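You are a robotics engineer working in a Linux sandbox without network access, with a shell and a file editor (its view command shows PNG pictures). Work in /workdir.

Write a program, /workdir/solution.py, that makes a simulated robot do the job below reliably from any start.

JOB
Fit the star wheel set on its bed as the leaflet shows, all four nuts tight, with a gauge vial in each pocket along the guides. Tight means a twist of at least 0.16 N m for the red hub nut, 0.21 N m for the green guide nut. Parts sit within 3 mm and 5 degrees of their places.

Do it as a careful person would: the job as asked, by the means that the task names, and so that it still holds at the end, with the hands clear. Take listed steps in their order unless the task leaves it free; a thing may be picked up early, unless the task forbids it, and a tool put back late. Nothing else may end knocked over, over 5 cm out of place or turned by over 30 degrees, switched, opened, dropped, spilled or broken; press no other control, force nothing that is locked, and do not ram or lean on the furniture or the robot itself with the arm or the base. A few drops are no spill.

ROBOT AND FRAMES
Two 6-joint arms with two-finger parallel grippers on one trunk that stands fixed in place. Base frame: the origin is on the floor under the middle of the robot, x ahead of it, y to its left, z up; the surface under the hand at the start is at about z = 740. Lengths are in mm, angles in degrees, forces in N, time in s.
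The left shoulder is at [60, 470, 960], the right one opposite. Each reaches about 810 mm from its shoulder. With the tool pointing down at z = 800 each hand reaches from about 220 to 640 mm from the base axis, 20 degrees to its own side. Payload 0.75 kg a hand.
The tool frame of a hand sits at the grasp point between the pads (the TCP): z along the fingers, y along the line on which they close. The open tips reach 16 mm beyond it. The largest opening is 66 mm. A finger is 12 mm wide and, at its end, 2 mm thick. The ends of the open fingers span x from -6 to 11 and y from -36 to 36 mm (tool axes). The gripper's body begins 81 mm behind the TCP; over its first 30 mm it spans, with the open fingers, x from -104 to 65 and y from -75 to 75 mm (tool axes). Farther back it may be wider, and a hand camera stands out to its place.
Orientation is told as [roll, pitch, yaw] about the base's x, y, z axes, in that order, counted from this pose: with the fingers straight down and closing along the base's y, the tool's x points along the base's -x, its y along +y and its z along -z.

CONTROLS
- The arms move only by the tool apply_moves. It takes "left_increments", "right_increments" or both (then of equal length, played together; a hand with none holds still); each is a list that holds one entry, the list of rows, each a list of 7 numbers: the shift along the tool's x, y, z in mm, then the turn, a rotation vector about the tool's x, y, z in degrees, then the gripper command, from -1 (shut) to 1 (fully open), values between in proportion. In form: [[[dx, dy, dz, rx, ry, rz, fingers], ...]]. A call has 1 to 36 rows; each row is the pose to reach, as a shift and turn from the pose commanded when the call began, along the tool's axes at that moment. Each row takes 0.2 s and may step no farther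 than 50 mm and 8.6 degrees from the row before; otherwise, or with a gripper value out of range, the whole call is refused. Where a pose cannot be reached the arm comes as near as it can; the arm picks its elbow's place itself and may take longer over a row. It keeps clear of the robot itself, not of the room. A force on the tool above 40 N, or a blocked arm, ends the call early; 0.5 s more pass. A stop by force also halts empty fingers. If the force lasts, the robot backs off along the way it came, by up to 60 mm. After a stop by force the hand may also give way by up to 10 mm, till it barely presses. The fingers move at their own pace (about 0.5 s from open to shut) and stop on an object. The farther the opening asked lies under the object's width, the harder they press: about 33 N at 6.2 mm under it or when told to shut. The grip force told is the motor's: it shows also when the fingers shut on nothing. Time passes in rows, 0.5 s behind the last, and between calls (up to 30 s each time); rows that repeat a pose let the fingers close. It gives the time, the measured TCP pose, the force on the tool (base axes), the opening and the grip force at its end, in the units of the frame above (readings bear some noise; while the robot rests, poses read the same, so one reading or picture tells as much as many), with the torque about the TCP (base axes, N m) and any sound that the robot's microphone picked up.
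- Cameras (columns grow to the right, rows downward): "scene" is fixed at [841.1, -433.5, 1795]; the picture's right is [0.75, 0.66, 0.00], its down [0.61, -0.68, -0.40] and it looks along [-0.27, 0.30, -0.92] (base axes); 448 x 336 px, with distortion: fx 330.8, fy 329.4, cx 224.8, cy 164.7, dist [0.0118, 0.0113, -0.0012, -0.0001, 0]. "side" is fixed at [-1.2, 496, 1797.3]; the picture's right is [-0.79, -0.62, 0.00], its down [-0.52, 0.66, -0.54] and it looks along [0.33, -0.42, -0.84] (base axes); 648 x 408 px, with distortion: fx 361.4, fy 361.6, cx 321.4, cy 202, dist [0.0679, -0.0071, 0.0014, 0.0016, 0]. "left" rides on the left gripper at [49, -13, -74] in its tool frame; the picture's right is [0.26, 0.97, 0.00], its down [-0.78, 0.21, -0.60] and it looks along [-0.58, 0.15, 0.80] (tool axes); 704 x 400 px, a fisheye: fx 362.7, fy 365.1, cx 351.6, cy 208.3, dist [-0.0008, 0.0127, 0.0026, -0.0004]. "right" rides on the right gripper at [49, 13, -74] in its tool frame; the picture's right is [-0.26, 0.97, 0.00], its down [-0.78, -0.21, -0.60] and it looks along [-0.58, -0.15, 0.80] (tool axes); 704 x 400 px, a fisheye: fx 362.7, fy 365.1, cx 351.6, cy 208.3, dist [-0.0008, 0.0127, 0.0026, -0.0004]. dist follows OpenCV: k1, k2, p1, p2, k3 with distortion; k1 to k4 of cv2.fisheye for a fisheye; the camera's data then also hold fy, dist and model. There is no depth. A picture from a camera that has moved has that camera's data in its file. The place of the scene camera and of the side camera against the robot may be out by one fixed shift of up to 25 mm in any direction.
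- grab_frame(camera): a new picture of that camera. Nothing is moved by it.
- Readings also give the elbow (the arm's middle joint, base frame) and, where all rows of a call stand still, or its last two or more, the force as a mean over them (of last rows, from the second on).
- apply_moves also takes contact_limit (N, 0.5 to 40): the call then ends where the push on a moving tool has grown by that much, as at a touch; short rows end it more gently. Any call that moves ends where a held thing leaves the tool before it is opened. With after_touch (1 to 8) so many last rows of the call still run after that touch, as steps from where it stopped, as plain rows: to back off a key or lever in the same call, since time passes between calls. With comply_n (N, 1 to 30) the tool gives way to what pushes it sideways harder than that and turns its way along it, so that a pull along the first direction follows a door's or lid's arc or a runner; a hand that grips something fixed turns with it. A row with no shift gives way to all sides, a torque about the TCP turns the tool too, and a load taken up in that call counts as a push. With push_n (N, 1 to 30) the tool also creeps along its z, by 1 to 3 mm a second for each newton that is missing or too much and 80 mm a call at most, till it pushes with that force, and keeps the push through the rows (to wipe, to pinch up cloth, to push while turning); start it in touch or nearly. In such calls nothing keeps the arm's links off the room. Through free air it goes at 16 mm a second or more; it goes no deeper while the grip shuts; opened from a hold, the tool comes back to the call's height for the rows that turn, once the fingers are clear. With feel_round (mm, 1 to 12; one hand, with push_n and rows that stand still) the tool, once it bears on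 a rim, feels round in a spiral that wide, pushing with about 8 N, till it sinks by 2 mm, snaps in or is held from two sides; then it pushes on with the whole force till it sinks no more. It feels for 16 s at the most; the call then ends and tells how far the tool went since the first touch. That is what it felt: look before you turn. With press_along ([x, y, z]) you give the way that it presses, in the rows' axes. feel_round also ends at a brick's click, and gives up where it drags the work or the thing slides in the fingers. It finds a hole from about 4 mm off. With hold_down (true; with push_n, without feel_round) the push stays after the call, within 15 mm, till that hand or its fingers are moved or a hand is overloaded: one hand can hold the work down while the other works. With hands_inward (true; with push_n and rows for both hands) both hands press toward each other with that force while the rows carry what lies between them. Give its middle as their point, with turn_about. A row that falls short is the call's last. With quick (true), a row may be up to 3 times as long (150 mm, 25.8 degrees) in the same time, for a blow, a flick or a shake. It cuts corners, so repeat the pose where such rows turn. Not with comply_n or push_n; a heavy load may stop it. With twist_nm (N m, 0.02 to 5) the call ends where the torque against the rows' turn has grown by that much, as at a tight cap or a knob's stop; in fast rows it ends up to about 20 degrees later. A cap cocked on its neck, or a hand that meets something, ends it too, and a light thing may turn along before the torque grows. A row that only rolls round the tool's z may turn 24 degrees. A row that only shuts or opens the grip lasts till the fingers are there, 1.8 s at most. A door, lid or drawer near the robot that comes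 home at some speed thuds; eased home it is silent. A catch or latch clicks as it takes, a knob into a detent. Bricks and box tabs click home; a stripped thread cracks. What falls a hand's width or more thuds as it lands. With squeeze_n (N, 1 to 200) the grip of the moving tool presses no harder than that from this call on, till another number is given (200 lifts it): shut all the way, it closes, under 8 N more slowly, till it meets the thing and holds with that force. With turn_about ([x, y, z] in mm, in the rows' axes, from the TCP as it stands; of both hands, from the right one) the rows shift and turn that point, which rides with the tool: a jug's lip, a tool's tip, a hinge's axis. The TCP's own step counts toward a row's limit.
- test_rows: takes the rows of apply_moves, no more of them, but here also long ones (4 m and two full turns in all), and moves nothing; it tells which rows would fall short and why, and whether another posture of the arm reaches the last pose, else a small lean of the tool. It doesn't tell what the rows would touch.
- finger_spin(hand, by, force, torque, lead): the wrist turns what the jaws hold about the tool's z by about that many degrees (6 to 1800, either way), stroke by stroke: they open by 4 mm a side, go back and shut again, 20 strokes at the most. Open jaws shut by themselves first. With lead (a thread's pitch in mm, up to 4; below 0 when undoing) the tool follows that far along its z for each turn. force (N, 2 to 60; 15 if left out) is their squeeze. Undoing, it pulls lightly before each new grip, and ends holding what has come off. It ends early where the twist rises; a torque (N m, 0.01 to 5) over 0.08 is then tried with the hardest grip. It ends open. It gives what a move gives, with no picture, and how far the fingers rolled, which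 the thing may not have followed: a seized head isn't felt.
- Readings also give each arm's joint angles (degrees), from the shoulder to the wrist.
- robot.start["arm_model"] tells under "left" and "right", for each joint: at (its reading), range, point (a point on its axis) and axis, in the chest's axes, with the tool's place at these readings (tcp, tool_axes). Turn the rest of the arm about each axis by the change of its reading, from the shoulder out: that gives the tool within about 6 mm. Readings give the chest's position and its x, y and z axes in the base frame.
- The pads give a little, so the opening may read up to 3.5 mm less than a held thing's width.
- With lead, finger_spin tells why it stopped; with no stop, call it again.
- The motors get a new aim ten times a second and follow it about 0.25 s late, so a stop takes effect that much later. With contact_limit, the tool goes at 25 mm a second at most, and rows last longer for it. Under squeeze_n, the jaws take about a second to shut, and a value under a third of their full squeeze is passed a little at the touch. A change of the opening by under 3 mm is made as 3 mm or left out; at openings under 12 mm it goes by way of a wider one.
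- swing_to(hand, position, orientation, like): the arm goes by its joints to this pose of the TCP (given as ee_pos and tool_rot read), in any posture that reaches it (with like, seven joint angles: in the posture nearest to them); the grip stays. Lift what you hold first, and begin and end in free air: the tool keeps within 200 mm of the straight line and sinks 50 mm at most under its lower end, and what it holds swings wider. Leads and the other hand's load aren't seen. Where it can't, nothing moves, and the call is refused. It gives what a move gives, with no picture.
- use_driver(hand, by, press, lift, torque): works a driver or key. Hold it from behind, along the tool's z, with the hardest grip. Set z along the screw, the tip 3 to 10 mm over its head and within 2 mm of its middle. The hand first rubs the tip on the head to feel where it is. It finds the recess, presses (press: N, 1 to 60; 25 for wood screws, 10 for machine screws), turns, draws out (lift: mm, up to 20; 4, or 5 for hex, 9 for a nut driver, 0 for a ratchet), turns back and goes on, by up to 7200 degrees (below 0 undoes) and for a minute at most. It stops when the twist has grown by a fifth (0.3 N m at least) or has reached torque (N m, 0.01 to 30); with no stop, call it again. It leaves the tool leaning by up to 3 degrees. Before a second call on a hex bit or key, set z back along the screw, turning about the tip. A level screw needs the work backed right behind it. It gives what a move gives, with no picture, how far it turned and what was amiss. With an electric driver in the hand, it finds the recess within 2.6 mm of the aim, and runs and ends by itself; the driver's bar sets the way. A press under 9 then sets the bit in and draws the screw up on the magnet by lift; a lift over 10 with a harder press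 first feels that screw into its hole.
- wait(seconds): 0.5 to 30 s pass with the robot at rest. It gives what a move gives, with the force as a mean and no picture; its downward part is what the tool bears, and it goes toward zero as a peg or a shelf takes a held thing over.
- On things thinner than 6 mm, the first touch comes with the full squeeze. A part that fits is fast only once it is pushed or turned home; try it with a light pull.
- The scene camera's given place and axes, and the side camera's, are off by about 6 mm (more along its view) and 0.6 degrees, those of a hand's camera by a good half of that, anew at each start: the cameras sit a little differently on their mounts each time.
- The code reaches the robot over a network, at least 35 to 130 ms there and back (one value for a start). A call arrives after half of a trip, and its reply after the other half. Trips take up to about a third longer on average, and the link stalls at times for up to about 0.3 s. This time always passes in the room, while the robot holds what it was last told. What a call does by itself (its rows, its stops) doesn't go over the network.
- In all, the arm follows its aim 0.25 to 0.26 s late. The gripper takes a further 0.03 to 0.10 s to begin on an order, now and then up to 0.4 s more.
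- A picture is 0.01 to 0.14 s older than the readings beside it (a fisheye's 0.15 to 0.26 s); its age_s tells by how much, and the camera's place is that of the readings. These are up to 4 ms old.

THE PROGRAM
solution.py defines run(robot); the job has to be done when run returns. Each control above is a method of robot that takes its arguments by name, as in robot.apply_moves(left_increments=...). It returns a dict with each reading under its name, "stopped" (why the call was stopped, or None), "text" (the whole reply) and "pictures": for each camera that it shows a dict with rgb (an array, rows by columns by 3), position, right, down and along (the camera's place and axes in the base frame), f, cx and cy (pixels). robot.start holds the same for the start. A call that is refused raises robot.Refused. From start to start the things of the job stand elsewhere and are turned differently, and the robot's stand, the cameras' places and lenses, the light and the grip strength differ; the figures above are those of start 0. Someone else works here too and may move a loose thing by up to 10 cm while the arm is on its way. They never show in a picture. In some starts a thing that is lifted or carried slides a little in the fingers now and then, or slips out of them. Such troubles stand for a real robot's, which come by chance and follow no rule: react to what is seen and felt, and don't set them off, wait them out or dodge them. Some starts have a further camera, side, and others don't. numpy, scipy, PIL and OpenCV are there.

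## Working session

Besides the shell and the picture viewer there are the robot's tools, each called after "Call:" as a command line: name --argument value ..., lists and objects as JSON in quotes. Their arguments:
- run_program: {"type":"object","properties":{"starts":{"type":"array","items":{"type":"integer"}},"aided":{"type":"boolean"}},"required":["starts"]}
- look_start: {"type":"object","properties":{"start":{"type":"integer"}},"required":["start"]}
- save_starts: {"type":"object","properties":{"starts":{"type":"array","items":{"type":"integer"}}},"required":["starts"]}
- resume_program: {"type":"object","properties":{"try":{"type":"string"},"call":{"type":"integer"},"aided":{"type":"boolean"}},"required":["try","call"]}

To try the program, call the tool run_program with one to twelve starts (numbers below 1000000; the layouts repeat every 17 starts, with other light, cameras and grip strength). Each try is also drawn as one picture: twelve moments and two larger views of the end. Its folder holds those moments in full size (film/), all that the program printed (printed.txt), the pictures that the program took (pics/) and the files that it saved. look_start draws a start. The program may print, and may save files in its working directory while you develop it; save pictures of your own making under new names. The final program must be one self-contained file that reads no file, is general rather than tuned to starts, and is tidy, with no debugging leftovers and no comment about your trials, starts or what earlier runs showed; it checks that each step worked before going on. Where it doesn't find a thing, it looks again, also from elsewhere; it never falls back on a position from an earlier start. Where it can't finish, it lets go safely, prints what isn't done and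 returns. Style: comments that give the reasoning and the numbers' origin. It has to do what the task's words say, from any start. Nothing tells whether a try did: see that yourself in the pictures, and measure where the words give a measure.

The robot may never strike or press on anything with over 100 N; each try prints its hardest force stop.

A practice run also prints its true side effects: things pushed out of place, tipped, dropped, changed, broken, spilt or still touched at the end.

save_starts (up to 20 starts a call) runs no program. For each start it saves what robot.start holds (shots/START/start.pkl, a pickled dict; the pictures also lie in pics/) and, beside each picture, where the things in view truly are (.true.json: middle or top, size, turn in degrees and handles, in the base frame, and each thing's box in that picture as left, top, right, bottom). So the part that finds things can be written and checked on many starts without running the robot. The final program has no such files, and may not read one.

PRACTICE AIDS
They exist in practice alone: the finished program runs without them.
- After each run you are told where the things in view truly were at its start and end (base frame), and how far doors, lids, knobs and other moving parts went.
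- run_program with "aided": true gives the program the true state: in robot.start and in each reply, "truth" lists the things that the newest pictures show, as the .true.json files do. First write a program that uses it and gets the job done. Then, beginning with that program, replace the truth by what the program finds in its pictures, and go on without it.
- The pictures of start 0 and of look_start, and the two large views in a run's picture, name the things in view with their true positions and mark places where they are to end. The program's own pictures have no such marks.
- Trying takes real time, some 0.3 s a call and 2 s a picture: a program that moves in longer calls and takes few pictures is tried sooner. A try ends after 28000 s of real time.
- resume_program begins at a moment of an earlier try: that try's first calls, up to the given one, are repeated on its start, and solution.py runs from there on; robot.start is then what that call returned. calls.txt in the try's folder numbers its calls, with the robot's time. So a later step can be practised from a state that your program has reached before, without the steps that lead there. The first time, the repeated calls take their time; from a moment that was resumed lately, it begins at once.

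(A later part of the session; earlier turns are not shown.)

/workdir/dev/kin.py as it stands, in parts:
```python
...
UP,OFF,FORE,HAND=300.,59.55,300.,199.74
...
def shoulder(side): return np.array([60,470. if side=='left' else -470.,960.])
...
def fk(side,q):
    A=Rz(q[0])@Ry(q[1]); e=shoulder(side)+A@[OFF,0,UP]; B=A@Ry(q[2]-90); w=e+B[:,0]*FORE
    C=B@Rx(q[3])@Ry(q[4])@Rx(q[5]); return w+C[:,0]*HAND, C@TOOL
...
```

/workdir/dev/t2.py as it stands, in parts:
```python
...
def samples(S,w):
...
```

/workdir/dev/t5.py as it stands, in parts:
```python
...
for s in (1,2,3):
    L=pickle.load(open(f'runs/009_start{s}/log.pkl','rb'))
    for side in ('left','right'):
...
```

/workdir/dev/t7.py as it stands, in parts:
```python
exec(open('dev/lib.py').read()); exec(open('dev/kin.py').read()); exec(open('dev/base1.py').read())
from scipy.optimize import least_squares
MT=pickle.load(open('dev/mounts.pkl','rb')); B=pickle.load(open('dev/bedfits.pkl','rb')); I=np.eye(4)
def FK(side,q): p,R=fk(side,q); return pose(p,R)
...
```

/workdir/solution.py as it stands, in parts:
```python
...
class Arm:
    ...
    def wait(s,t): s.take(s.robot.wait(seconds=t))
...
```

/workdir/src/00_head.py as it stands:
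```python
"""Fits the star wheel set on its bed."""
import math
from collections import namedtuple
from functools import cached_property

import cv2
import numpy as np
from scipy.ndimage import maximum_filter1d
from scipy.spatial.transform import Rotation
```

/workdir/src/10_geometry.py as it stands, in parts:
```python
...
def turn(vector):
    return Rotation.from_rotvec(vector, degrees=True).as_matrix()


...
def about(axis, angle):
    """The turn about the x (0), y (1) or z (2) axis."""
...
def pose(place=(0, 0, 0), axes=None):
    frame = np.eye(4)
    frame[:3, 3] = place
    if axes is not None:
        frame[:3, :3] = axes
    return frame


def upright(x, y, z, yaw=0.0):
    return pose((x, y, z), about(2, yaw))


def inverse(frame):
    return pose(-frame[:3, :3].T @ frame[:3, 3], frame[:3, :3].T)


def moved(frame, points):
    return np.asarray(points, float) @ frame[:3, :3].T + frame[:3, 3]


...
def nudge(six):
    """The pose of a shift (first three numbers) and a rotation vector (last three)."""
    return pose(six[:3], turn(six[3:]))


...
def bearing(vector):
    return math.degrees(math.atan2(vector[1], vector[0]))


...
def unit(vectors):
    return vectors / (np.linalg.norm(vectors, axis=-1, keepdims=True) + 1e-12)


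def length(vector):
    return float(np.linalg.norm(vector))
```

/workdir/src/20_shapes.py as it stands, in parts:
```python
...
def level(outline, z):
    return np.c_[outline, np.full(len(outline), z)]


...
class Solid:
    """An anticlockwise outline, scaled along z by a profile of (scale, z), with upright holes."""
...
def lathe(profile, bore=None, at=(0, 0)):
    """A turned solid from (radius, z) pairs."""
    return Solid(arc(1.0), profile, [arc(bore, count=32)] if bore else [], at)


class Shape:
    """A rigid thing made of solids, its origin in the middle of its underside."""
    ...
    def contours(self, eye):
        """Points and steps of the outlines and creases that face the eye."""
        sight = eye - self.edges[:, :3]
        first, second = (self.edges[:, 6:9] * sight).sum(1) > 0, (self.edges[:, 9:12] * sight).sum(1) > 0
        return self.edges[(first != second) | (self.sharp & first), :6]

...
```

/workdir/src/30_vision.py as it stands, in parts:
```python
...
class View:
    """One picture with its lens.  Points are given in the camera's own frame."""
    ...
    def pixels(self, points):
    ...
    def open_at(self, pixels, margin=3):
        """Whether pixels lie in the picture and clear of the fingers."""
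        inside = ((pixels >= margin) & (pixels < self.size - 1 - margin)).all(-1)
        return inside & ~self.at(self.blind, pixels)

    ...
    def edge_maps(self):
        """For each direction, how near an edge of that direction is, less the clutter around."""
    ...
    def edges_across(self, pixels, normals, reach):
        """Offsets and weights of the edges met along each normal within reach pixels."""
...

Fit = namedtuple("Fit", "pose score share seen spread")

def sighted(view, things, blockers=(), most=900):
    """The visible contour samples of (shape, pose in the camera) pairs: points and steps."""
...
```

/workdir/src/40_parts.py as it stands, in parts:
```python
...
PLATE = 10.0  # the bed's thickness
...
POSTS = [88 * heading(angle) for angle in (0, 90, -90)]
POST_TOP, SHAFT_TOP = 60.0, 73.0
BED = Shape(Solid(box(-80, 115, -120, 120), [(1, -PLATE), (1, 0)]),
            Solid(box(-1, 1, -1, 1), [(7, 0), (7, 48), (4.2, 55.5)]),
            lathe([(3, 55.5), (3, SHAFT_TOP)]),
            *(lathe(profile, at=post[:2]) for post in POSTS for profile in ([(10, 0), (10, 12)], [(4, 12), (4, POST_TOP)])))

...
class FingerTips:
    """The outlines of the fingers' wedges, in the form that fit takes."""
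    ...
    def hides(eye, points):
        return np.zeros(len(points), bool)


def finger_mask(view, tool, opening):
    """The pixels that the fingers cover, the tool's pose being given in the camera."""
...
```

```bash
cd /workdir; cat > dev/t8.py <<'E'
exec(open('dev/lib.py').read()); exec(open('dev/kin.py').read())
from scipy.optimize import least_squares
import os
MT=pickle.load(open('dev/mounts.pkl','rb')); B=pickle.load(open('dev/bedfits.pkl','rb')); I=np.eye(4)
def FK(side,q): p,R=fk(side,q); return pose(p,R)
def corr(v,shape,T):
    p,st=sighted(v,[(shape,T)],most=300); px=v.pixels(p); nr=unit(v.pixels(p+.1*st)-px)[:,::-1]*(-1,1); off,w=v.edges_across(px,nr,3)
    pull=w*np.exp(-.5*off**2); j=pull.argmax(1); i=np.arange(len(j)); ok=pull[i,j]>.35
    return moved(inverse(T),p)[ok],(px+nr*off[i,j][:,None])[ok],nr[ok]
BED2=Shape(Solid(box(-80.2,114.5,-120,120), [(1, -10.3), (1, 0)]),Solid(box(-1, 1, -1, 1), [(7, 0), (7, 48), (4.3, 55.5)]),lathe([(3.2, 55.5), (3.2, 72.5)]),
            *(lathe(profile, at=post[:2]) for post in POSTS for profile in ([(10, 0), (10, 12.6)], [(4, 12.6), (4, 59.7)])))
for s in (1,2,3):
    L=pickle.load(open(f'runs/009_start{s}/log.pkl','rb'))
    for side in ('left','right'):
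        E=[e for e in L if e['side']==side and e['tag']=='bed']; M=MT[s,side]; O=[]; F=[]
        for q,cq,T,sp,i in B[s,side]:
            v=View(E[i]['pic']); 
            if len(F)<4: F.append(corr(v,FingerTips(E[i]['w']),M))
            v.blind=finger_mask(v,M,E[i]['w']); O.append((q,*corr(v,BED2,T)))
        for e in [e for e in L if e['side']==side and e['tag']=='grip'][:3]: F.append(corr(View(e['pic']),FingerTips(e['w']),M))
        hub=(564.5 if s==3 else 614.5); f0,c0=v.focal.copy(),v.centre.copy(); d0=v.dist.copy()
        def res(x):
            v.focal=f0*(1+x[12:14]/100); v.centre=c0+x[14:16]; v.dist=d0+[x[16]/100,0,0,0]; Mx=nudge(x[6:12])@M; out=[]
            for q,P,px,nr in O:
                p,R=fk(side,q+x[:6]); sh=shoulder(side); w=p-HAND*R[:,2]; p=p+(w-sh)*x[23]/600+R@x[24:27]
                out.append(((v.pixels(moved(Mx@inverse(pose(p,R))@upright(hub,30,750,0)@nudge(x[17:23]),P))-px)*nr).sum(1))
            for P,px,nr in F: out.append(((v.pixels(moved(Mx,P))-px)*nr).sum(1))
            return np.concatenate(out)
        for name,use in (('plain',()),('lens',(0,)),('base',(1,)),('lens+base',(0,1)),('all',(0,1,2))):
            on=lambda k:1 if k in use else 1e-3
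            sg=np.r_[[3]*6,2,2,2,.5,.5,.5,np.array([2,2,3,3,1])*on(0),np.array([5,5,3,.5,.5,.5])*max(on(1),.15),np.array([4,2,2,2])*on(2)]
            r=least_squares(lambda u:np.r_[u,res(u*sg)*.5],np.zeros(27),loss='soft_l1',f_scale=1.,max_nfev=15); x=r.x*sg
            print(s,side[0],name,'rms %.3f'%np.sqrt((res(x)**2).mean()),'off',x[:6],'mount',x[6:12],'lens',x[12:17],'bed',x[17:23],'len',x[23:])
E
time python dev/t8.py | sed 's/  */ /g; s/-0\. /0 /g'
```

```text
1 l plain rms 0.483 off [-0.9 0.29 -0.25 2.46 -1.77 -4.2 ] mount [ 0.16 -0.22 -0.05 -0.18 -0.09 -0.01] lens [0 0. 0 0. 0.] bed [ 5.05 0.15 0.43 0.1 -0.07 -0.22] len [0 0 0 0.]
1 l lens rms 0.475 off [-0.87 0.25 -0.22 2.45 -1.82 -4.22] mount [ 0.14 -0.39 0.16 0.31 0.09 -0.03] lens [ 0.14 0.21 -1.1 3.67 0.37] bed [ 5.66 0.14 0.3 0.08 -0.06 -0.19] len [ 0. 0 0 0.]
1 l base rms 0.479 off [-0.9 -0.01 -0.24 2.46 -1.73 -4.13] mount [ 0.19 -0.14 -0.06 -0.12 -0.11 -0.01] lens [0 0. 0 0. 0.] bed [ 5.79 -0.35 4.03 -0.06 -0.34 -0.26] len [0 0 0 0.]
1 l lens+base rms 0.472 off [-0.89 0 -0.21 2.46 -1.79 -4.15] mount [ 0.18 -0.32 0.15 0.31 0.09 -0.02] lens [ 0.14 0.18 -1.25 3.36 0.39] bed [ 6.11 -0.46 3.3 -0.05 -0.29 -0.26] len [ 0. 0 0 0.]
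1 l all rms 0.457 off [-0.87 -0.22 -0.15 2.44 -1.79 -4.22] mount [ 0.25 -0.2 -0.15 0.17 0.07 -0.02] lens [-0.17 -0.2 -1.35 1.89 0.15] bed [ 8.04 -2.02 4.15 -0.2 -0.46 -0.12] len [ 1.52 -0.43 -0.24 2.61]
1 r plain rms 0.464 off [-0.24 0. 0.29 0.59 -0.06 -1.38] mount [ 0.05 -0.03 -0.01 0 -0.04 -0.03] lens [0 0. 0 0 0.] bed [-1.31 -0.26 -0.22 0.02 -0.05 -0.04] len [ 0. 0 0. 0.]
1 r lens rms 0.454 off [-0.24 -0.03 0.32 0.58 -0.09 -1.3 ] mount [ 0.16 -0.05 0.09 -0.04 0.51 0.03] lens [ 0.1 0.32 -3.75 0. 0.02] bed [-1.08 -0.09 -0.15 0.02 0. -0.06] len [ 0. 0 0. 0.]
1 r base rms 0.461 off [-0.25 0.28 0.31 0.6 -0.15 -1.37] mount [ 0.05 -0.07 -0.01 -0.03 -0.03 -0.03] lens [0 0. 0 0. 0.] bed [-1.78 -0.86 -3.76 -0.14 0.12 -0.06] len [0 0 0. 0.]
1 r lens+base rms 0.450 off [-0.24 0.28 0.32 0.59 -0.16 -1.26] mount [ 0.18 -0.12 0.07 -0.03 0.52 0.03] lens [ 0.1 0.32 -3.9 0.31 -0.03] bed [-1.82 -0.65 -4.14 -0.16 0.24 -0.08] len [ 0. 0 0. 0.]
1 r all rms 0.444 off [-0.24 0.42 0.29 0.6 -0.17 -1.26] mount [ 0.06 -0.13 0.12 -0.07 0.39 0.03] lens [ 0.15 0.37 -2.65 0.12 -0.13] bed [-0.8 0.62 -6.14 -0.26 0.3 -0.13] len [ 1.64 -0.19 0.47 0.76]
2 l plain rms 0.639 off [-0.93 0.35 -0.34 2.75 1.89 3.83] mount [-0.11 -0.01 -0.27 -0.06 0.07 0.03] lens [0 0. 0. 0 0.] bed [-6.23 0.52 -0.04 0.14 -0.22 0.02] len [ 0. 0 0 0.]
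2 l lens rms 0.633 off [-0.91 0.34 -0.33 2.74 1.85 3.78] mount [-0.19 -0.01 -0.34 0.11 0.03 -0.01] lens [-0.17 0.01 0.59 1.19 0.71] bed [-5.92 0.51 -0.02 0.11 -0.19 0.02] len [ 0. 0. 0 0.]
2 l base rms 0.638 off [-0.81 0.42 -0.35 2.75 1.88 3.84] mount [-0.07 -0.03 -0.27 -0.07 0.05 0.03] lens [0 0. 0. 0 0.] bed [-5.43 1.81 -0.79 0.21 -0.2 0.15] len [ 0. 0 0 0.]
2 l lens+base rms 0.633 off [-0.79 0.39 -0.33 2.74 1.85 3.8 ] mount [-0.16 -0.01 -0.35 0.09 0.01 -0.01] lens [-0.18 -0.01 0.54 1.05 0.67] bed [-5.14 1.76 -0.56 0.17 -0.18 0.14] len [ 0. 0 0 0.]
2 l all rms 0.618 off [-0.79 0.39 -0.33 2.7 1.84 3.7 ] mount [-0.03 0.03 -0.31 0.04 0.1 0. ] lens [-0.14 -0.03 -0.44 0.48 0.5 ] bed [-2.66 -0.51 -1.9 0.12 -0.19 0.29] len [ 3.02 -0.37 -0.42 2.05]
2 r plain rms 0.459 off [-0.19 0.05 -0.45 0.56 1.71 2.66] mount [ 0.34 -0.34 0.1 -0.22 -0.21 -0.03] lens [0 0. 0 0. 0.] bed [-3.14 -0.63 0.59 -0.59 -0.57 -0.02] len [ 0. 0 0. 0.]
2 r lens rms 0.444 off [-0.22 -0.04 -0.32 0.55 1.55 2.72] mount [ 0.41 -0.46 0.41 0.12 0.08 0.03] lens [ 0.26 0.58 -2.05 2.72 0.46] bed [-2.18 -0.36 0.34 -0.55 -0.48 -0.03] len [ 0. 0 0. 0.]
2 r base rms 0.453 off [-0.24 -0.4 -0.42 0.54 1.79 2.63] mount [ 0.29 -0.24 0.09 -0.14 -0.18 -0.04] lens [0 0. 0 0. 0.] bed [-1.74 -0.54 5.94 -0.36 -0.9 -0.08] len [0 0 0. 0.]
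2 r lens+base rms 0.439 off [-0.24 -0.38 -0.31 0.53 1.63 2.69] mount [ 0.37 -0.33 0.39 0.1 0.13 0.02] lens [ 0.23 0.49 -2.18 2.04 0.5 ] bed [-1.26 -0.17 4.71 -0.37 -0.78 -0.08] len [ 0. 0 0. 0.]
2 r all rms 0.422 off [-0.24 -0.32 -0.31 0.57 1.6 2.72] mount [ 0.24 -0.24 0.03 -0.09 0.11 0.01] lens [-0.09 0.09 -1.56 0.41 0.03] bed [-0.06 1.79 3.01 -0.38 -0.78 -0.17] len [ 1.84 -0.57 0.61 2.28]
3 l plain rms 0.464 off [ 0.89 0.19 -0.33 -2.88 -1.1 -0.4 ] mount [ 0.48 0.17 -0.25 0.07 -0.24 0.04] lens [ 0. 0 0. 0. -0.] bed [ 4.14 -2.75 0.04 0.09 0.13 0.01] len [ 0. 0. 0 -0.]
3 l lens rms 0.457 off [ 0.87 0.25 -0.38 -2.88 -1.06 -0.38] mount [ 0.51 0.27 -0.55 0.32 -0.37 0.06] lens [-0.27 -0.47 0.71 1.14 0.14] bed [ 3.82 -2.8 -0.02 0.05 0.05 0.01] len [0 0. 0 0.]
3 l base rms 0.463 off [ 0.85 0.37 -0.34 -2.88 -1.12 -0.41] mount [ 0.47 0.11 -0.25 0.03 -0.24 0.03] lens [ 0. 0 0. 0. -0.] bed [ 3.4 -2.75 -1.97 0.22 0.29 -0.03] len [ 0. 0. 0 -0.]
3 l lens+base rms 0.456 off [ 0.85 0.42 -0.38 -2.88 -1.09 -0.4 ] mount [ 0.49 0.19 -0.51 0.32 -0.35 0.05] lens [-0.23 -0.39 0.67 1.43 0.09] bed [ 3.19 -2.72 -2.08 0.19 0.23 -0.02] len [ 0. 0. 0 0.]
3 l all rms 0.452 off [ 0.84 0.41 -0.34 -2.88 -1.09 -0.4 ] mount [ 0.53 0.25 -0.53 0.28 -0.36 0.05] lens [-0.24 -0.41 0.55 0.9 0.02] bed [ 3.92 -3.66 -2.82 0.19 0.21 0. ] len [ 1.24 0.01 -0.23 1.07]
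3 r plain rms 0.452 off [-0.47 0.15 -0.26 1.23 1.77 1.4 ] mount [ 0.12 0.11 0.06 0.12 -0.08 -0.05] lens [0 0. 0 0 0.] bed [-4.41 -0.45 0.01 -0.32 -0.02 -0.03] len [ 0. 0. 0 0.]
3 r lens rms 0.450 off [-0.47 0.16 -0.26 1.23 1.76 1.39] mount [ 0.13 0.14 0.16 -0.05 0.18 -0.05] lens [ 0.08 0.09 -1.65 -1.15 -0.04] bed [-4.36 -0.35 0.03 -0.31 -0.02 -0.04] len [ 0. 0. 0 0.]
3 r base rms 0.450 off [-0.55 0.35 -0.27 1.23 1.74 1.41] mount [ 0.08 0.06 0.07 0.09 -0.06 -0.04] lens [0 0. 0 0 0.] bed [-4.11 -1.58 -2.32 -0.48 0.11 -0.13] len [ 0. 0. 0 0.]
3 r lens+base rms 0.448 off [-0.55 0.34 -0.28 1.23 1.74 1.4 ] mount [ 0.1 0.1 0.13 -0.07 0.2 -0.04] lens [ 0.05 0.06 -1.65 -1.08 -0.05] bed [-4.07 -1.46 -2.08 -0.46 0.1 -0.14] len [ 0. 0. 0 0.]
3 r all rms 0.441 off [-0.59 0.41 -0.31 1.21 1.77 1.35] mount [ 0.2 0.09 0.13 -0.05 0.24 -0.05] lens [ 0.02 0.03 -2.27 -0.96 -0.07] bed [-1.83 -0.34 -3.56 -0.5 0.13 -0.11] len [ 2.38 -0.15 -0.42 1.32]
real	0m22.277s
user	0m40.916s
sys	0m0.299s
```

```bash
cd /workdir; cat > dev/t9.py <<'E'
exec(open('dev/lib.py').read()); exec(open('dev/kin.py').read()); exec(open('dev/base1.py').read())
D=[]
for f in ('009_start1','009_start2','009_start3'):
    L=[e for e in pickle.load(open(f'runs/{f}/log.pkl','rb')) if e['tag']=='bed']
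    for a,b in zip(L,L[1:]):
        d=b['cq']-a['cq']
        if a['side']!=b['side']: continue
        if np.abs(d).max()>35: d=np.array([0,9,0,0,0,0])
        D.append((d,b['cq']-b['q'],b['q']))
d,l,q=map(np.array,zip(*D))
for j in range(6):
    for sg in (1,-1):
        m=sg*d[:,j]>3.5 if j==1 else sg*d[:,j]>1.5
        print(j,sg,m.sum(),'mean %.2f sd %.2f'%(l[m,j].mean(),l[m,j].std()),'vs q1',np.polyfit(q[m,1]-45,l[m,j],1)*[10,1],'vs step',np.polyfit(np.abs(d[m,j])-5,l[m,j],1)*[10,1], 'vs shoulder step',np.polyfit(np.sign(d[m,1]),l[m,j],1))
E
python dev/t9.py 2>/dev/null
```

```text
0 1 35 mean 0.14 sd 0.04 vs q1 [-0.01  0.14] vs step [0.   0.14] vs shoulder step [0.   0.14]
0 -1 39 mean -0.12 sd 0.05 vs q1 [ 0.   -0.12] vs step [ 0.   -0.12] vs shoulder step [-0.01 -0.12]
1 1 53 mean -0.38 sd 0.20 vs q1 [-0.07 -0.38] vs step [-0.09 -0.34] vs shoulder step [-0.19 -0.19]
1 -1 25 mean -2.83 sd 0.18 vs q1 [-0.16 -2.91] vs step [ 0.24 -2.9 ] vs shoulder step [ 1.41 -1.41]
2 1 41 mean 0.08 sd 0.19 vs q1 [-0.03  0.06] vs step [0.05 0.05] vs shoulder step [0.04 0.11]
2 -1 49 mean -0.81 sd 0.35 vs q1 [ 0.08 -0.81] vs step [ 0.02 -0.83] vs shoulder step [-0.06 -0.76]
3 1 42 mean 0.14 sd 0.23 vs q1 [0.02 0.14] vs step [0.15 0.1 ] vs shoulder step [0.03 0.14]
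3 -1 41 mean -0.19 sd 0.21 vs q1 [-0.05 -0.18] vs step [-0.09 -0.17] vs shoulder step [ 0.06 -0.19]
4 1 51 mean 0.17 sd 0.29 vs q1 [-0.07  0.17] vs step [0.05 0.14] vs shoulder step [0.02 0.16]
4 -1 41 mean -0.37 sd 0.20 vs q1 [ 0.02 -0.36] vs step [ 0.01 -0.37] vs shoulder step [-0.04 -0.38]
5 1 43 mean 0.21 sd 0.19 vs q1 [0.05 0.21] vs step [0.04 0.18] vs shoulder step [-0.    0.21]
5 -1 49 mean -0.20 sd 0.23 vs q1 [ 0.  -0.2] vs step [-0.02 -0.19] vs shoulder step [-0.02 -0.2 ]
```

```bash
cd /workdir; mkdir -p old; cp -r src old/src1; python - <<'E'
s=open('src/30_vision.py').read()
a=s.index('Fit = namedtuple')
s=s[:a]+'''Fit = namedtuple("Fit", "pose state information score share seen")


def sighted(view, shape, frame, blockers=(), most=700):
    """The visible contour of a shape with this pose in the camera: points and steps, in its axes."""
    found = shape.contours(inverse(frame)[:3, 3])
    points = moved(frame, found[:, :3])
    found = found[view.open_at(view.pixels(points)) & (points[:, 2] > 10)]
    if len(found):
        # One sample in two pixels of contour is all the picture holds.
        ends = [view.pixels(moved(frame, found[:, :3] + k * found[:, 3:])) for k in (0, 1)]
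        run = np.cumsum(np.linalg.norm(ends[1] - ends[0], axis=1))
        found = found[np.unique((run / max(2.0, run[-1] / (1.5 * most))).astype(int), return_index=True)[1]]
    for blocker, place in [(shape, frame), *blockers]:
        found = found[~blocker.hides(inverse(place)[:3, 3], moved(inverse(place) @ frame, found[:, :3]))]
    return found[:, :3], found[:, 3:]


def fit(view, shape, guess, root, blockers=()):
    """Fits a shape to the picture's edges; None where too little of it is in view.

    guess is its pose in the camera, and may be off by nudge(root @ state) for a state of six
    standard normal numbers.  The result holds the pose, that state with its information matrix,
    a score, the share of the contour that lies on edges, and the number of samples.
    """
    def placed(state):
        return guess @ nudge(root @ state)

    def linear(state, points, steps):
        pixels = view.pixels(moved(placed(state), points))
        normals = unit(view.pixels(moved(placed(state), points + 0.1 * steps)) - pixels)[:, ::-1] * (-1, 1)
        flow = np.stack([view.pixels(moved(placed(state + 0.01 * e), points)) - pixels for e in np.eye(6)], -1) / 0.01
        return pixels, normals, flow

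    def refine(state, contour, widths):
        pixels, normals, flow = linear(state, *contour)
        slope = (flow * normals[..., None]).sum(1)
        offsets, weights = view.edges_across(pixels, normals, math.ceil(2.2 * widths[0]))
        step = np.zeros(6)
        for width in widths:
            for _ in range(4):
                # Each sample is drawn to the edges near it; 0.15 stands for "no edge here".
                pull = weights * np.exp(-0.5 * ((offsets - (slope @ step)[:, None]) / width) ** 2)
                trust = pull.sum(1) / (pull.sum(1) + 0.15)
                target = (pull * offsets).sum(1) / (pull.sum(1) + 1e-9)
                # Neighbouring samples err alike, so each counts for a fifth.
                weighted = slope.T * (0.2 * trust / width ** 2)
                information = weighted @ slope + np.eye(6)
                step = np.linalg.solve(information, weighted @ target - state)
        support = (weights * np.exp(-0.5 * (offsets - (slope @ step)[:, None]) ** 2)).max(1)
        state = state + step
        return Fit(placed(state), state, information, 0.2 * support.sum() - 0.15 * state @ state, support.mean(), len(support))

    starts = [np.zeros(6)]
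    contour = sighted(view, shape, guess, blockers)
    if len(contour[0]) < 15:
        return None
    pixels, normals, flow = linear(starts[0], *contour)
    search = int(min(90, 3 * np.linalg.norm(flow.mean(0), 2)))
    if search > 5:
        # Too far for the edges to draw it in: the best shifts of the whole contour are tried too.
        grid = np.arange(-search, search + 1, 2)
        shifts = np.stack(np.meshgrid(grid, grid), -1)
        bins = np.round(np.arctan2(normals[:, 1], normals[:, 0]) / np.pi * view.BINS).astype(int) % view.BINS
        spots = np.clip(np.round(pixels).astype(int) + shifts[:, :, None], 0, view.size - 1)
        votes = view.edge_maps[bins, spots[..., 1], spots[..., 0]].sum(-1)
        peaks = np.argwhere(votes == cv2.dilate(votes, np.ones((3, 3))))
        peaks = peaks[np.argsort(-votes[tuple(peaks.T)])[:3 + search // 20]]
        flow = flow.reshape(-1, 6)
        solve = np.linalg.solve(flow.T @ flow / len(pixels) + 4 * np.eye(6), flow.T / len(pixels))
        starts += [solve @ np.tile(shifts[tuple(peak)], len(pixels)) for peak in peaks]
    found = max((refine(refine(state, contour, (4.0, 3.0)).state, contour, (2.5, 1.8, 1.2)) for state in starts), key=lambda f: f.score)
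    for widths in ((2.0, 1.4, 1.0), (1.0, 0.8)):
        contour = sighted(view, shape, found.pose, blockers)
        if len(contour[0]) < 15:
            return None
        found = refine(found.state, contour, widths)
    return found
'''
open('src/30_vision.py','w').write(s)
s=open('src/40_parts.py').read()
s=s.replace('''BED = Shape(Solid(box(-80, 115, -120, 120), [(1, -PLATE), (1, 0)]),
            Solid(box(-1, 1, -1, 1), [(7, 0), (7, 48), (4.2, 55.5)]),
            lathe([(3, 55.5), (3, SHAFT_TOP)]),
            *(lathe(profile, at=post[:2]) for post in POSTS for profile in ([(10, 0), (10, 12)], [(4, 12), (4, POST_TOP)])))''','''BED = Shape(Solid(box(-80.2, 114.6, -120, 120), [(1, -10.8), (1, -0.5)]),
            Solid(box(-1, 1, -1, 1), [(7, 0), (7, 47.6), (4.3, 55)]),
            lathe([(3.2, 55), (3.2, SHAFT_TOP)]),
            *(lathe(profile, at=post[:2]) for post in POSTS for profile in ([(10, 0), (10, 12)], [(4, 12), (4, POST_TOP)])))''').replace('POST_TOP, SHAFT_TOP = 60.0, 73.0','POST_TOP, SHAFT_TOP = 59.2, 72.0')
open('src/40_parts.py','w').write(s)
E
cat > src/45_kinematics.py <<'E'


# ---------------------------------------------------------------------------------------------
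# An arm's links, from robot.start["arm_model"].  Its six angles are those of the waist, the
# shoulder, the elbow, the forearm's roll, the wrist's bend and the wrist's roll.
# ---------------------------------------------------------------------------------------------

UPPER_ARM = np.array([59.55, 0.0, 300.0])
FOREARM, HAND = 300.0, 199.74
LOWEST, HIGHEST = np.array([-175, -104, 2, -175, -105, -175.0]), np.array([175, 70, 178, 175, 126, 175.0])


def links(angles):
    """The joints' points and axes, and the tool's pose, all from the shoulder."""
    waist = about(2, angles[0])
    elbow = waist @ about(1, angles[1]) @ UPPER_ARM
    forearm = waist @ about(1, angles[1] + angles[2] - 90)
    wrist = elbow + FOREARM * forearm[:, 0]
    rolled = forearm @ about(0, angles[3])
    hand = rolled @ about(1, angles[4]) @ about(0, angles[5])
    return (np.array([0 * Z, 0 * Z, elbow, wrist, wrist, wrist]),
            np.array([Z, waist[:, 1], waist[:, 1], forearm[:, 0], rolled[:, 1], hand[:, 0]]),
            pose(wrist + HAND * hand[:, 0], hand @ about(1, 90)))


def rates(angles, point):
    """How a point on the tool shifts and turns for a degree of each joint (6 x 6)."""
    points, axes, _ = links(angles)
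    return np.c_[np.radians(np.cross(axes, point - points)), axes].T


def angles_for(tool):
    """The angles that put the tool there, elbow up and forearm rolled the least; None if too far."""
    wrist = tool[:3, 3] - HAND * tool[:3, 2]
    span, upper = length(wrist), length(UPPER_ARM)
    if not 150 < span < upper + FOREARM:
        return None
    crank = math.degrees(math.atan2(UPPER_ARM[0], UPPER_ARM[2]))
    lift = math.degrees(math.acos((span ** 2 + upper ** 2 - FOREARM ** 2) / (2 * upper * span)) + math.asin(wrist[2] / span))
    bend = math.degrees(math.acos((span ** 2 - upper ** 2 - FOREARM ** 2) / (2 * upper * FOREARM)))
    waist, shoulder, elbow = bearing(wrist), 90 - crank - lift, bend + crank
    rest = (about(2, waist) @ about(1, shoulder + elbow - 90)).T @ tool[:3, :3] @ about(1, -90)
    side = 1 if rest[2, 0] <= 0 else -1
    return np.array([waist, shoulder, elbow, bearing(side * np.array([-rest[2, 0], rest[1, 0]])),
                     side * math.degrees(math.acos(np.clip(rest[0, 0], -1, 1))), bearing(side * rest[0, [2, 1]])])


def tool_axes(azimuth, lean):
    """The fingers point along azimuth, lean away from straight down, and close level."""
    return about(2, azimuth) @ about(1, -lean) @ TOOL_DOWN
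E
cat > src/50_belief.py <<'E'


# ---------------------------------------------------------------------------------------------
# What is believed: a tree of frames (arms, cameras, bed, parts) under one Kalman filter.  The
# joints read some degrees off, so every sighting corrects the arm as well as the thing seen.
# ---------------------------------------------------------------------------------------------

class Belief:
    # No sighting is better than the shapes are known: mm, then degrees.
    FLOOR = np.array([0.1, 0.1, 0.1, 0.05, 0.05, 0.05])

    def __init__(self):
        self.frames = []
        self.cover = np.zeros((0, 0))  # the covariance of all frames' errors, six numbers each

    def enrol(self, frame):
        self.frames.append(frame)
        self.cover = np.pad(self.cover, (0, 6))
        return slice(len(self.cover) - 6, len(self.cover))

    def slopes(self, camera, thing):
        """How each error of the belief shows in the thing's pose as the camera sees it."""
        slopes, place = np.zeros((6, len(self.cover))), thing.pose()
        for frame, sign in ((thing, 1), (camera, -1)):
            while frame:
                slopes[:, frame.slot] += sign * frame.effect(place)
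                frame = frame.parent
        return slopes

    def root(self, slopes):
        return np.linalg.cholesky(slopes @ self.cover @ slopes.T + np.diag(self.FLOOR ** 2))

    def adopt(self, slopes, found):
        """Takes in a fit that was made with these slopes' root."""
        gain = np.linalg.solve(self.root(slopes), slopes @ self.cover).T
        self.cover = self.cover - gain @ (np.eye(6) - np.linalg.inv(found.information)) @ gain.T
        change = gain @ found.state
        for frame in self.frames:
            frame.correct(change[frame.slot])


class Frame:
    """A pose on a parent frame (None: the room), unsure by sigma along and about its own axes."""

    def __init__(self, belief, parent, local, sigma):
        self.belief, self.slot = belief, belief.enrol(self)
        self.parent, self.local = parent, local
        self.doubt(sigma, kept=0)

    def pose(self):
        return self.parent.pose() @ self.local if self.parent else self.local

    def put(self, parent, place, sigma):
        """Hangs the frame on another parent; place is its pose in the room."""
        self.parent, self.local = parent, inverse(parent.pose()) @ place if parent else place
        self.doubt(sigma, kept=0)

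    def doubt(self, sigma, kept=1.0):
        """Keeps this share of the frame's error so far, and adds a new one."""
        cover = self.belief.cover
        cover[self.slot] *= kept
        cover[:, self.slot] *= kept
        cover[self.slot, self.slot] += np.diag(np.square(sigma))

    def effect(self, place):
        """How this frame's error shifts and turns a pose that rides on it, in that pose's axes."""
        relative = inverse(place) @ self.pose()
        axes, arm = relative[:3, :3], relative[:3, 3]
        return np.block([[axes, np.radians(np.cross(arm, axes.T)).T], [0 * axes, axes]])

    def correct(self, error):
        self.local = self.local @ nudge(error)


class Joints(Frame):
    """An arm's links.  Their error is the six amounts by which the joints read too little."""

    def __init__(self, belief, base, sigma):
        self.read, self.offsets = np.zeros(6), np.zeros(6)
        super().__init__(belief, base, None, sigma)

    def pose(self, read=None):
        return self.parent.pose() @ links((self.read if read is None else read) + self.offsets)[2]

    def effect(self, place):
        place = inverse(self.parent.pose()) @ place
        return np.kron(np.eye(2), place[:3, :3].T) @ rates(self.read + self.offsets, place[:3, 3])

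    def correct(self, error):
        self.offsets = self.offsets + error
E
cat > src/60_arm.py <<'E'


# ---------------------------------------------------------------------------------------------
# Moving an arm.  Goals are joint readings, so that each joint's friction can be allowed for.
# ---------------------------------------------------------------------------------------------

OPEN = 66.0


class Arm:
    # Command less reading at which each joint comes to rest after turning up or down: friction,
    # and in the shoulder and the elbow the arm's weight.
    LAG_UP = np.array([0.14, -0.45, 0.1, 0.15, 0.1, 0.2])
    LAG_DOWN = np.array([-0.13, -2.85, -0.7, -0.18, -0.37, -0.2])
    SLACK = np.array([0.02, 0.08, 0.06, 0.15, 0.08, 0.15])  # smaller turns aren't tried
    # What the offsets don't explain; it changes over about 20 degrees of joint travel.
    WANDER = np.array([0.6, 0.6, 0.6, 0.2, 0.2, 0.2])

    def __init__(self, robot, belief, side):
        self.robot, self.side = robot, side
        self.sign = 1 if side == "left" else -1
        self.signs = np.array([-1, 1, 1, -1, 1, -1]) if side == "left" else np.ones(6)
        self.shoulder = pose((60, 470 * self.sign, 960))
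        self.base = Frame(belief, None, self.shoulder, (4, 4, 2, 0.4, 0.4, 0.2))
        self.joints = Joints(belief, self.base, (1, 0.5, 0.6, 2.5, 2, 3.5))
        self.tool = Frame(belief, self.joints, pose(), self.WANDER)
        self.take(robot.start)
        mount = inverse(self.shoulder @ links(self.read)[2]) @ View(robot.start["pictures"][side]).told
        self.camera = Frame(belief, self.tool, mount, (3.5, 3.5, 5, 0.35, 0.35, 0.35))
        self.command, self.grip = self.read, OPEN
        self.in_step = False  # whether self.command is what the robot counts rows from
        self.held = None

    @property
    def read(self):
        return self.joints.read

    def take(self, reply):
        """Notes a reply's readings."""
        reading = {key[len(self.side) + 1:]: value for key, value in reply.items() if key.startswith(self.side + "_")}
        self.opening, self.force, self.torque = reading["width"], np.array(reading["wrist_force"]), np.array(reading["torque"])
        # The angles are told to a tenth of a degree, a millimetre at the hand; the pose is finer.
        angles = np.delete(reading["joint angles"], 2) * self.signs
        tool = links(angles)[2]
        told = inverse(self.shoulder) @ pose(reading["ee_pos"], Rotation.from_euler("xyz", reading["tool_rot"], degrees=True).as_matrix() @ TOOL_DOWN)
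        angles = angles + np.linalg.lstsq(np.vstack([rates(angles, tool[:3, 3]), np.eye(6)]), np.r_[gap(told, tool), np.zeros(6)])[0]
        kept = math.exp(-np.abs(angles - self.read).max() / 20)
        self.tool.local = nudge(kept * gap(self.tool.local, pose()))
        self.tool.doubt(self.WANDER * math.sqrt(1 - kept ** 2), kept)
        self.joints.read = angles

    def tool_at(self, read):
        return self.joints.pose(read) @ self.tool.local

    def reading_for(self, tool):
        """The joint readings at which the tool truly has this pose; None if it is too far."""
        angles = angles_for(inverse(self.base.pose()) @ tool @ inverse(self.tool.local))
        return None if angles is None else angles - self.joints.offsets

    def _commands(self, path, trim=False):
        """The commands that take the joints along a path of readings."""
        at, command = self.read, self.command
        up, down = self.LAG_UP, self.LAG_DOWN
        if trim:  # a joint that has stuck at a greater lag needs that lag again
            up, down = np.maximum(up, command - at), np.minimum(down, command - at)
        for goal in path:
            moving = np.abs(goal - at) > self.SLACK
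            command = np.where(moving, goal + np.where(goal > at, up, down), command)
            command = np.clip(command, LOWEST + 0.05, HIGHEST - 0.05)
            at = np.where(moving, goal, at)
            yield command

    def _swing(self, command):
        tool = self.shoulder @ links(command)[2]
        rot = Rotation.from_matrix(tool[:3, :3] @ TOOL_DOWN).as_euler("xyz", degrees=True)
        self.take(self.robot.swing_to(hand=self.side, position=tool[:3, 3].tolist(), orientation=rot.tolist(),
                                      like=np.insert(command * self.signs, 2, 0).tolist()))
        self.command, self.in_step = command, True

    def swing(self, goal):
        """Goes to these readings by the joints."""
        self._swing(next(self._commands([goal])))

    def play(self, commands, grips=None, **limits):
        """Runs through joint commands, one row each unless that would be too long a step."""
        if not self.in_step:
            self._swing(np.clip(self.read + (self.LAG_UP + self.LAG_DOWN) / 2, LOWEST + 0.05, HIGHEST - 0.05))
        rows, before = [], self.command
        for command, grip in zip(commands, grips or [self.grip] * len(commands)):
            step = gap(links(command)[2], links(before)[2])
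            count = 1 + int(max(length(step[:3]) / 40, length(step[3:]) / 7, np.abs(command - before).max() / 15))
            rows += [(between, grip) for between in np.linspace(before, command, count + 1)[1:]]
            before = command
        for first in range(0, len(rows), 36):
            back = inverse(links(self.command)[2])
            call = [[*gap(back @ links(command)[2], pose()).tolist(), float(np.clip(2 * grip / OPEN - 1, -1, 1))]
                    for command, grip in rows[first:first + 36]]
            reply = self.robot.apply_moves(**{self.side + "_increments": [call]}, **limits)
            self.take(reply)
            self.command, self.grip = rows[first + len(call) - 1]
            if reply["stopped"] or "out of reach" in reply["text"]:
                self.in_step = False
                return reply["stopped"]
        return None

    def follow(self, path, trim=False, **limits):
        """Goes along a path of joint readings."""
        return self.play(list(self._commands(path, trim)), **limits)

    def set_grip(self, opening, **limits):
        return self.play([self.command] * 3, [opening] * 3, **limits)

    def rest(self, seconds=0.5):
        self.take(self.robot.wait(seconds=seconds))

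    def look(self):
        """A picture, taken once the arm has settled, since it is older than the readings."""
        self.rest()
        view = View(self.robot.grab_frame(camera=self.side)["pictures"][self.side])
        view.blind = finger_mask(view, inverse(self.camera.local), self.opening)
        return view

    def solve(self, goal, point, seed, looseness):
        """The readings near seed that bring the tool nearest to a pose.

        looseness tells what counts alike: shifts of a point of the tool sideways and upward, turns
        about the level and the upright axes, and the shoulder's turn.
        """
        sideways, upward, tilt, yaw, shoulder = looseness
        weights = 1 / np.array([sideways, sideways, upward, tilt, tilt, yaw])
        stay = 1 / np.array([20, shoulder, 20, 20, 20, 20])
        base = self.base.pose()
        goal, read = goal @ pose(point), seed.copy()
        for _ in range(12):
            now = self.tool_at(read) @ pose(point)
            slopes = np.kron(np.eye(2), base[:3, :3]) @ rates(read + self.joints.offsets, moved(inverse(base), now[:3, 3]))
            step = lsq_linear(np.vstack([slopes * weights[:, None], np.diag(stay)]), np.r_[gap(goal, now) * weights, (seed - read) * stay],
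                              (np.maximum(LOWEST - read, -10), np.minimum(HIGHEST - self.LAG_UP - read, 10).clip(0)), method="bvls").x
            read = read + step
            if np.abs(step).max() < 0.01:
                break
        return read
E
sed -i 's/^from scipy.spatial.transform import Rotation/from scipy.optimize import lsq_linear\nfrom scipy.spatial.transform import Rotation/' src/00_head.py
cat > tools/build.py <<'E'
import sys,glob
# build.py [dev files...]: src/*.py followed by the given files -> solution.py
open('/workdir/solution.py','w').write(''.join(open(f).read() for f in sorted(glob.glob('/workdir/src/[0-9]*.py'))+sys.argv[1:]))
E
python - <<'E'
exec(open('dev/lib.py').read())
q=np.array([-30,50,60,20,-30,-10.]); T=links(q)[2]; print(angles_for(T)); q[4]=30; print(angles_for(links(q)[2]))
exec(open('dev/kin.py').read()); print(fk('left',q)[0]-shoulder('left'),links(q)[2][:3,3])
E
```

```text
[-30.  50.  60.  20. -30. -10.]
[-30.  50.  60.  20.  30. -10.]
[ 606.37 -310.64 -102.74] [ 606.37 -310.64 -102.74]
```

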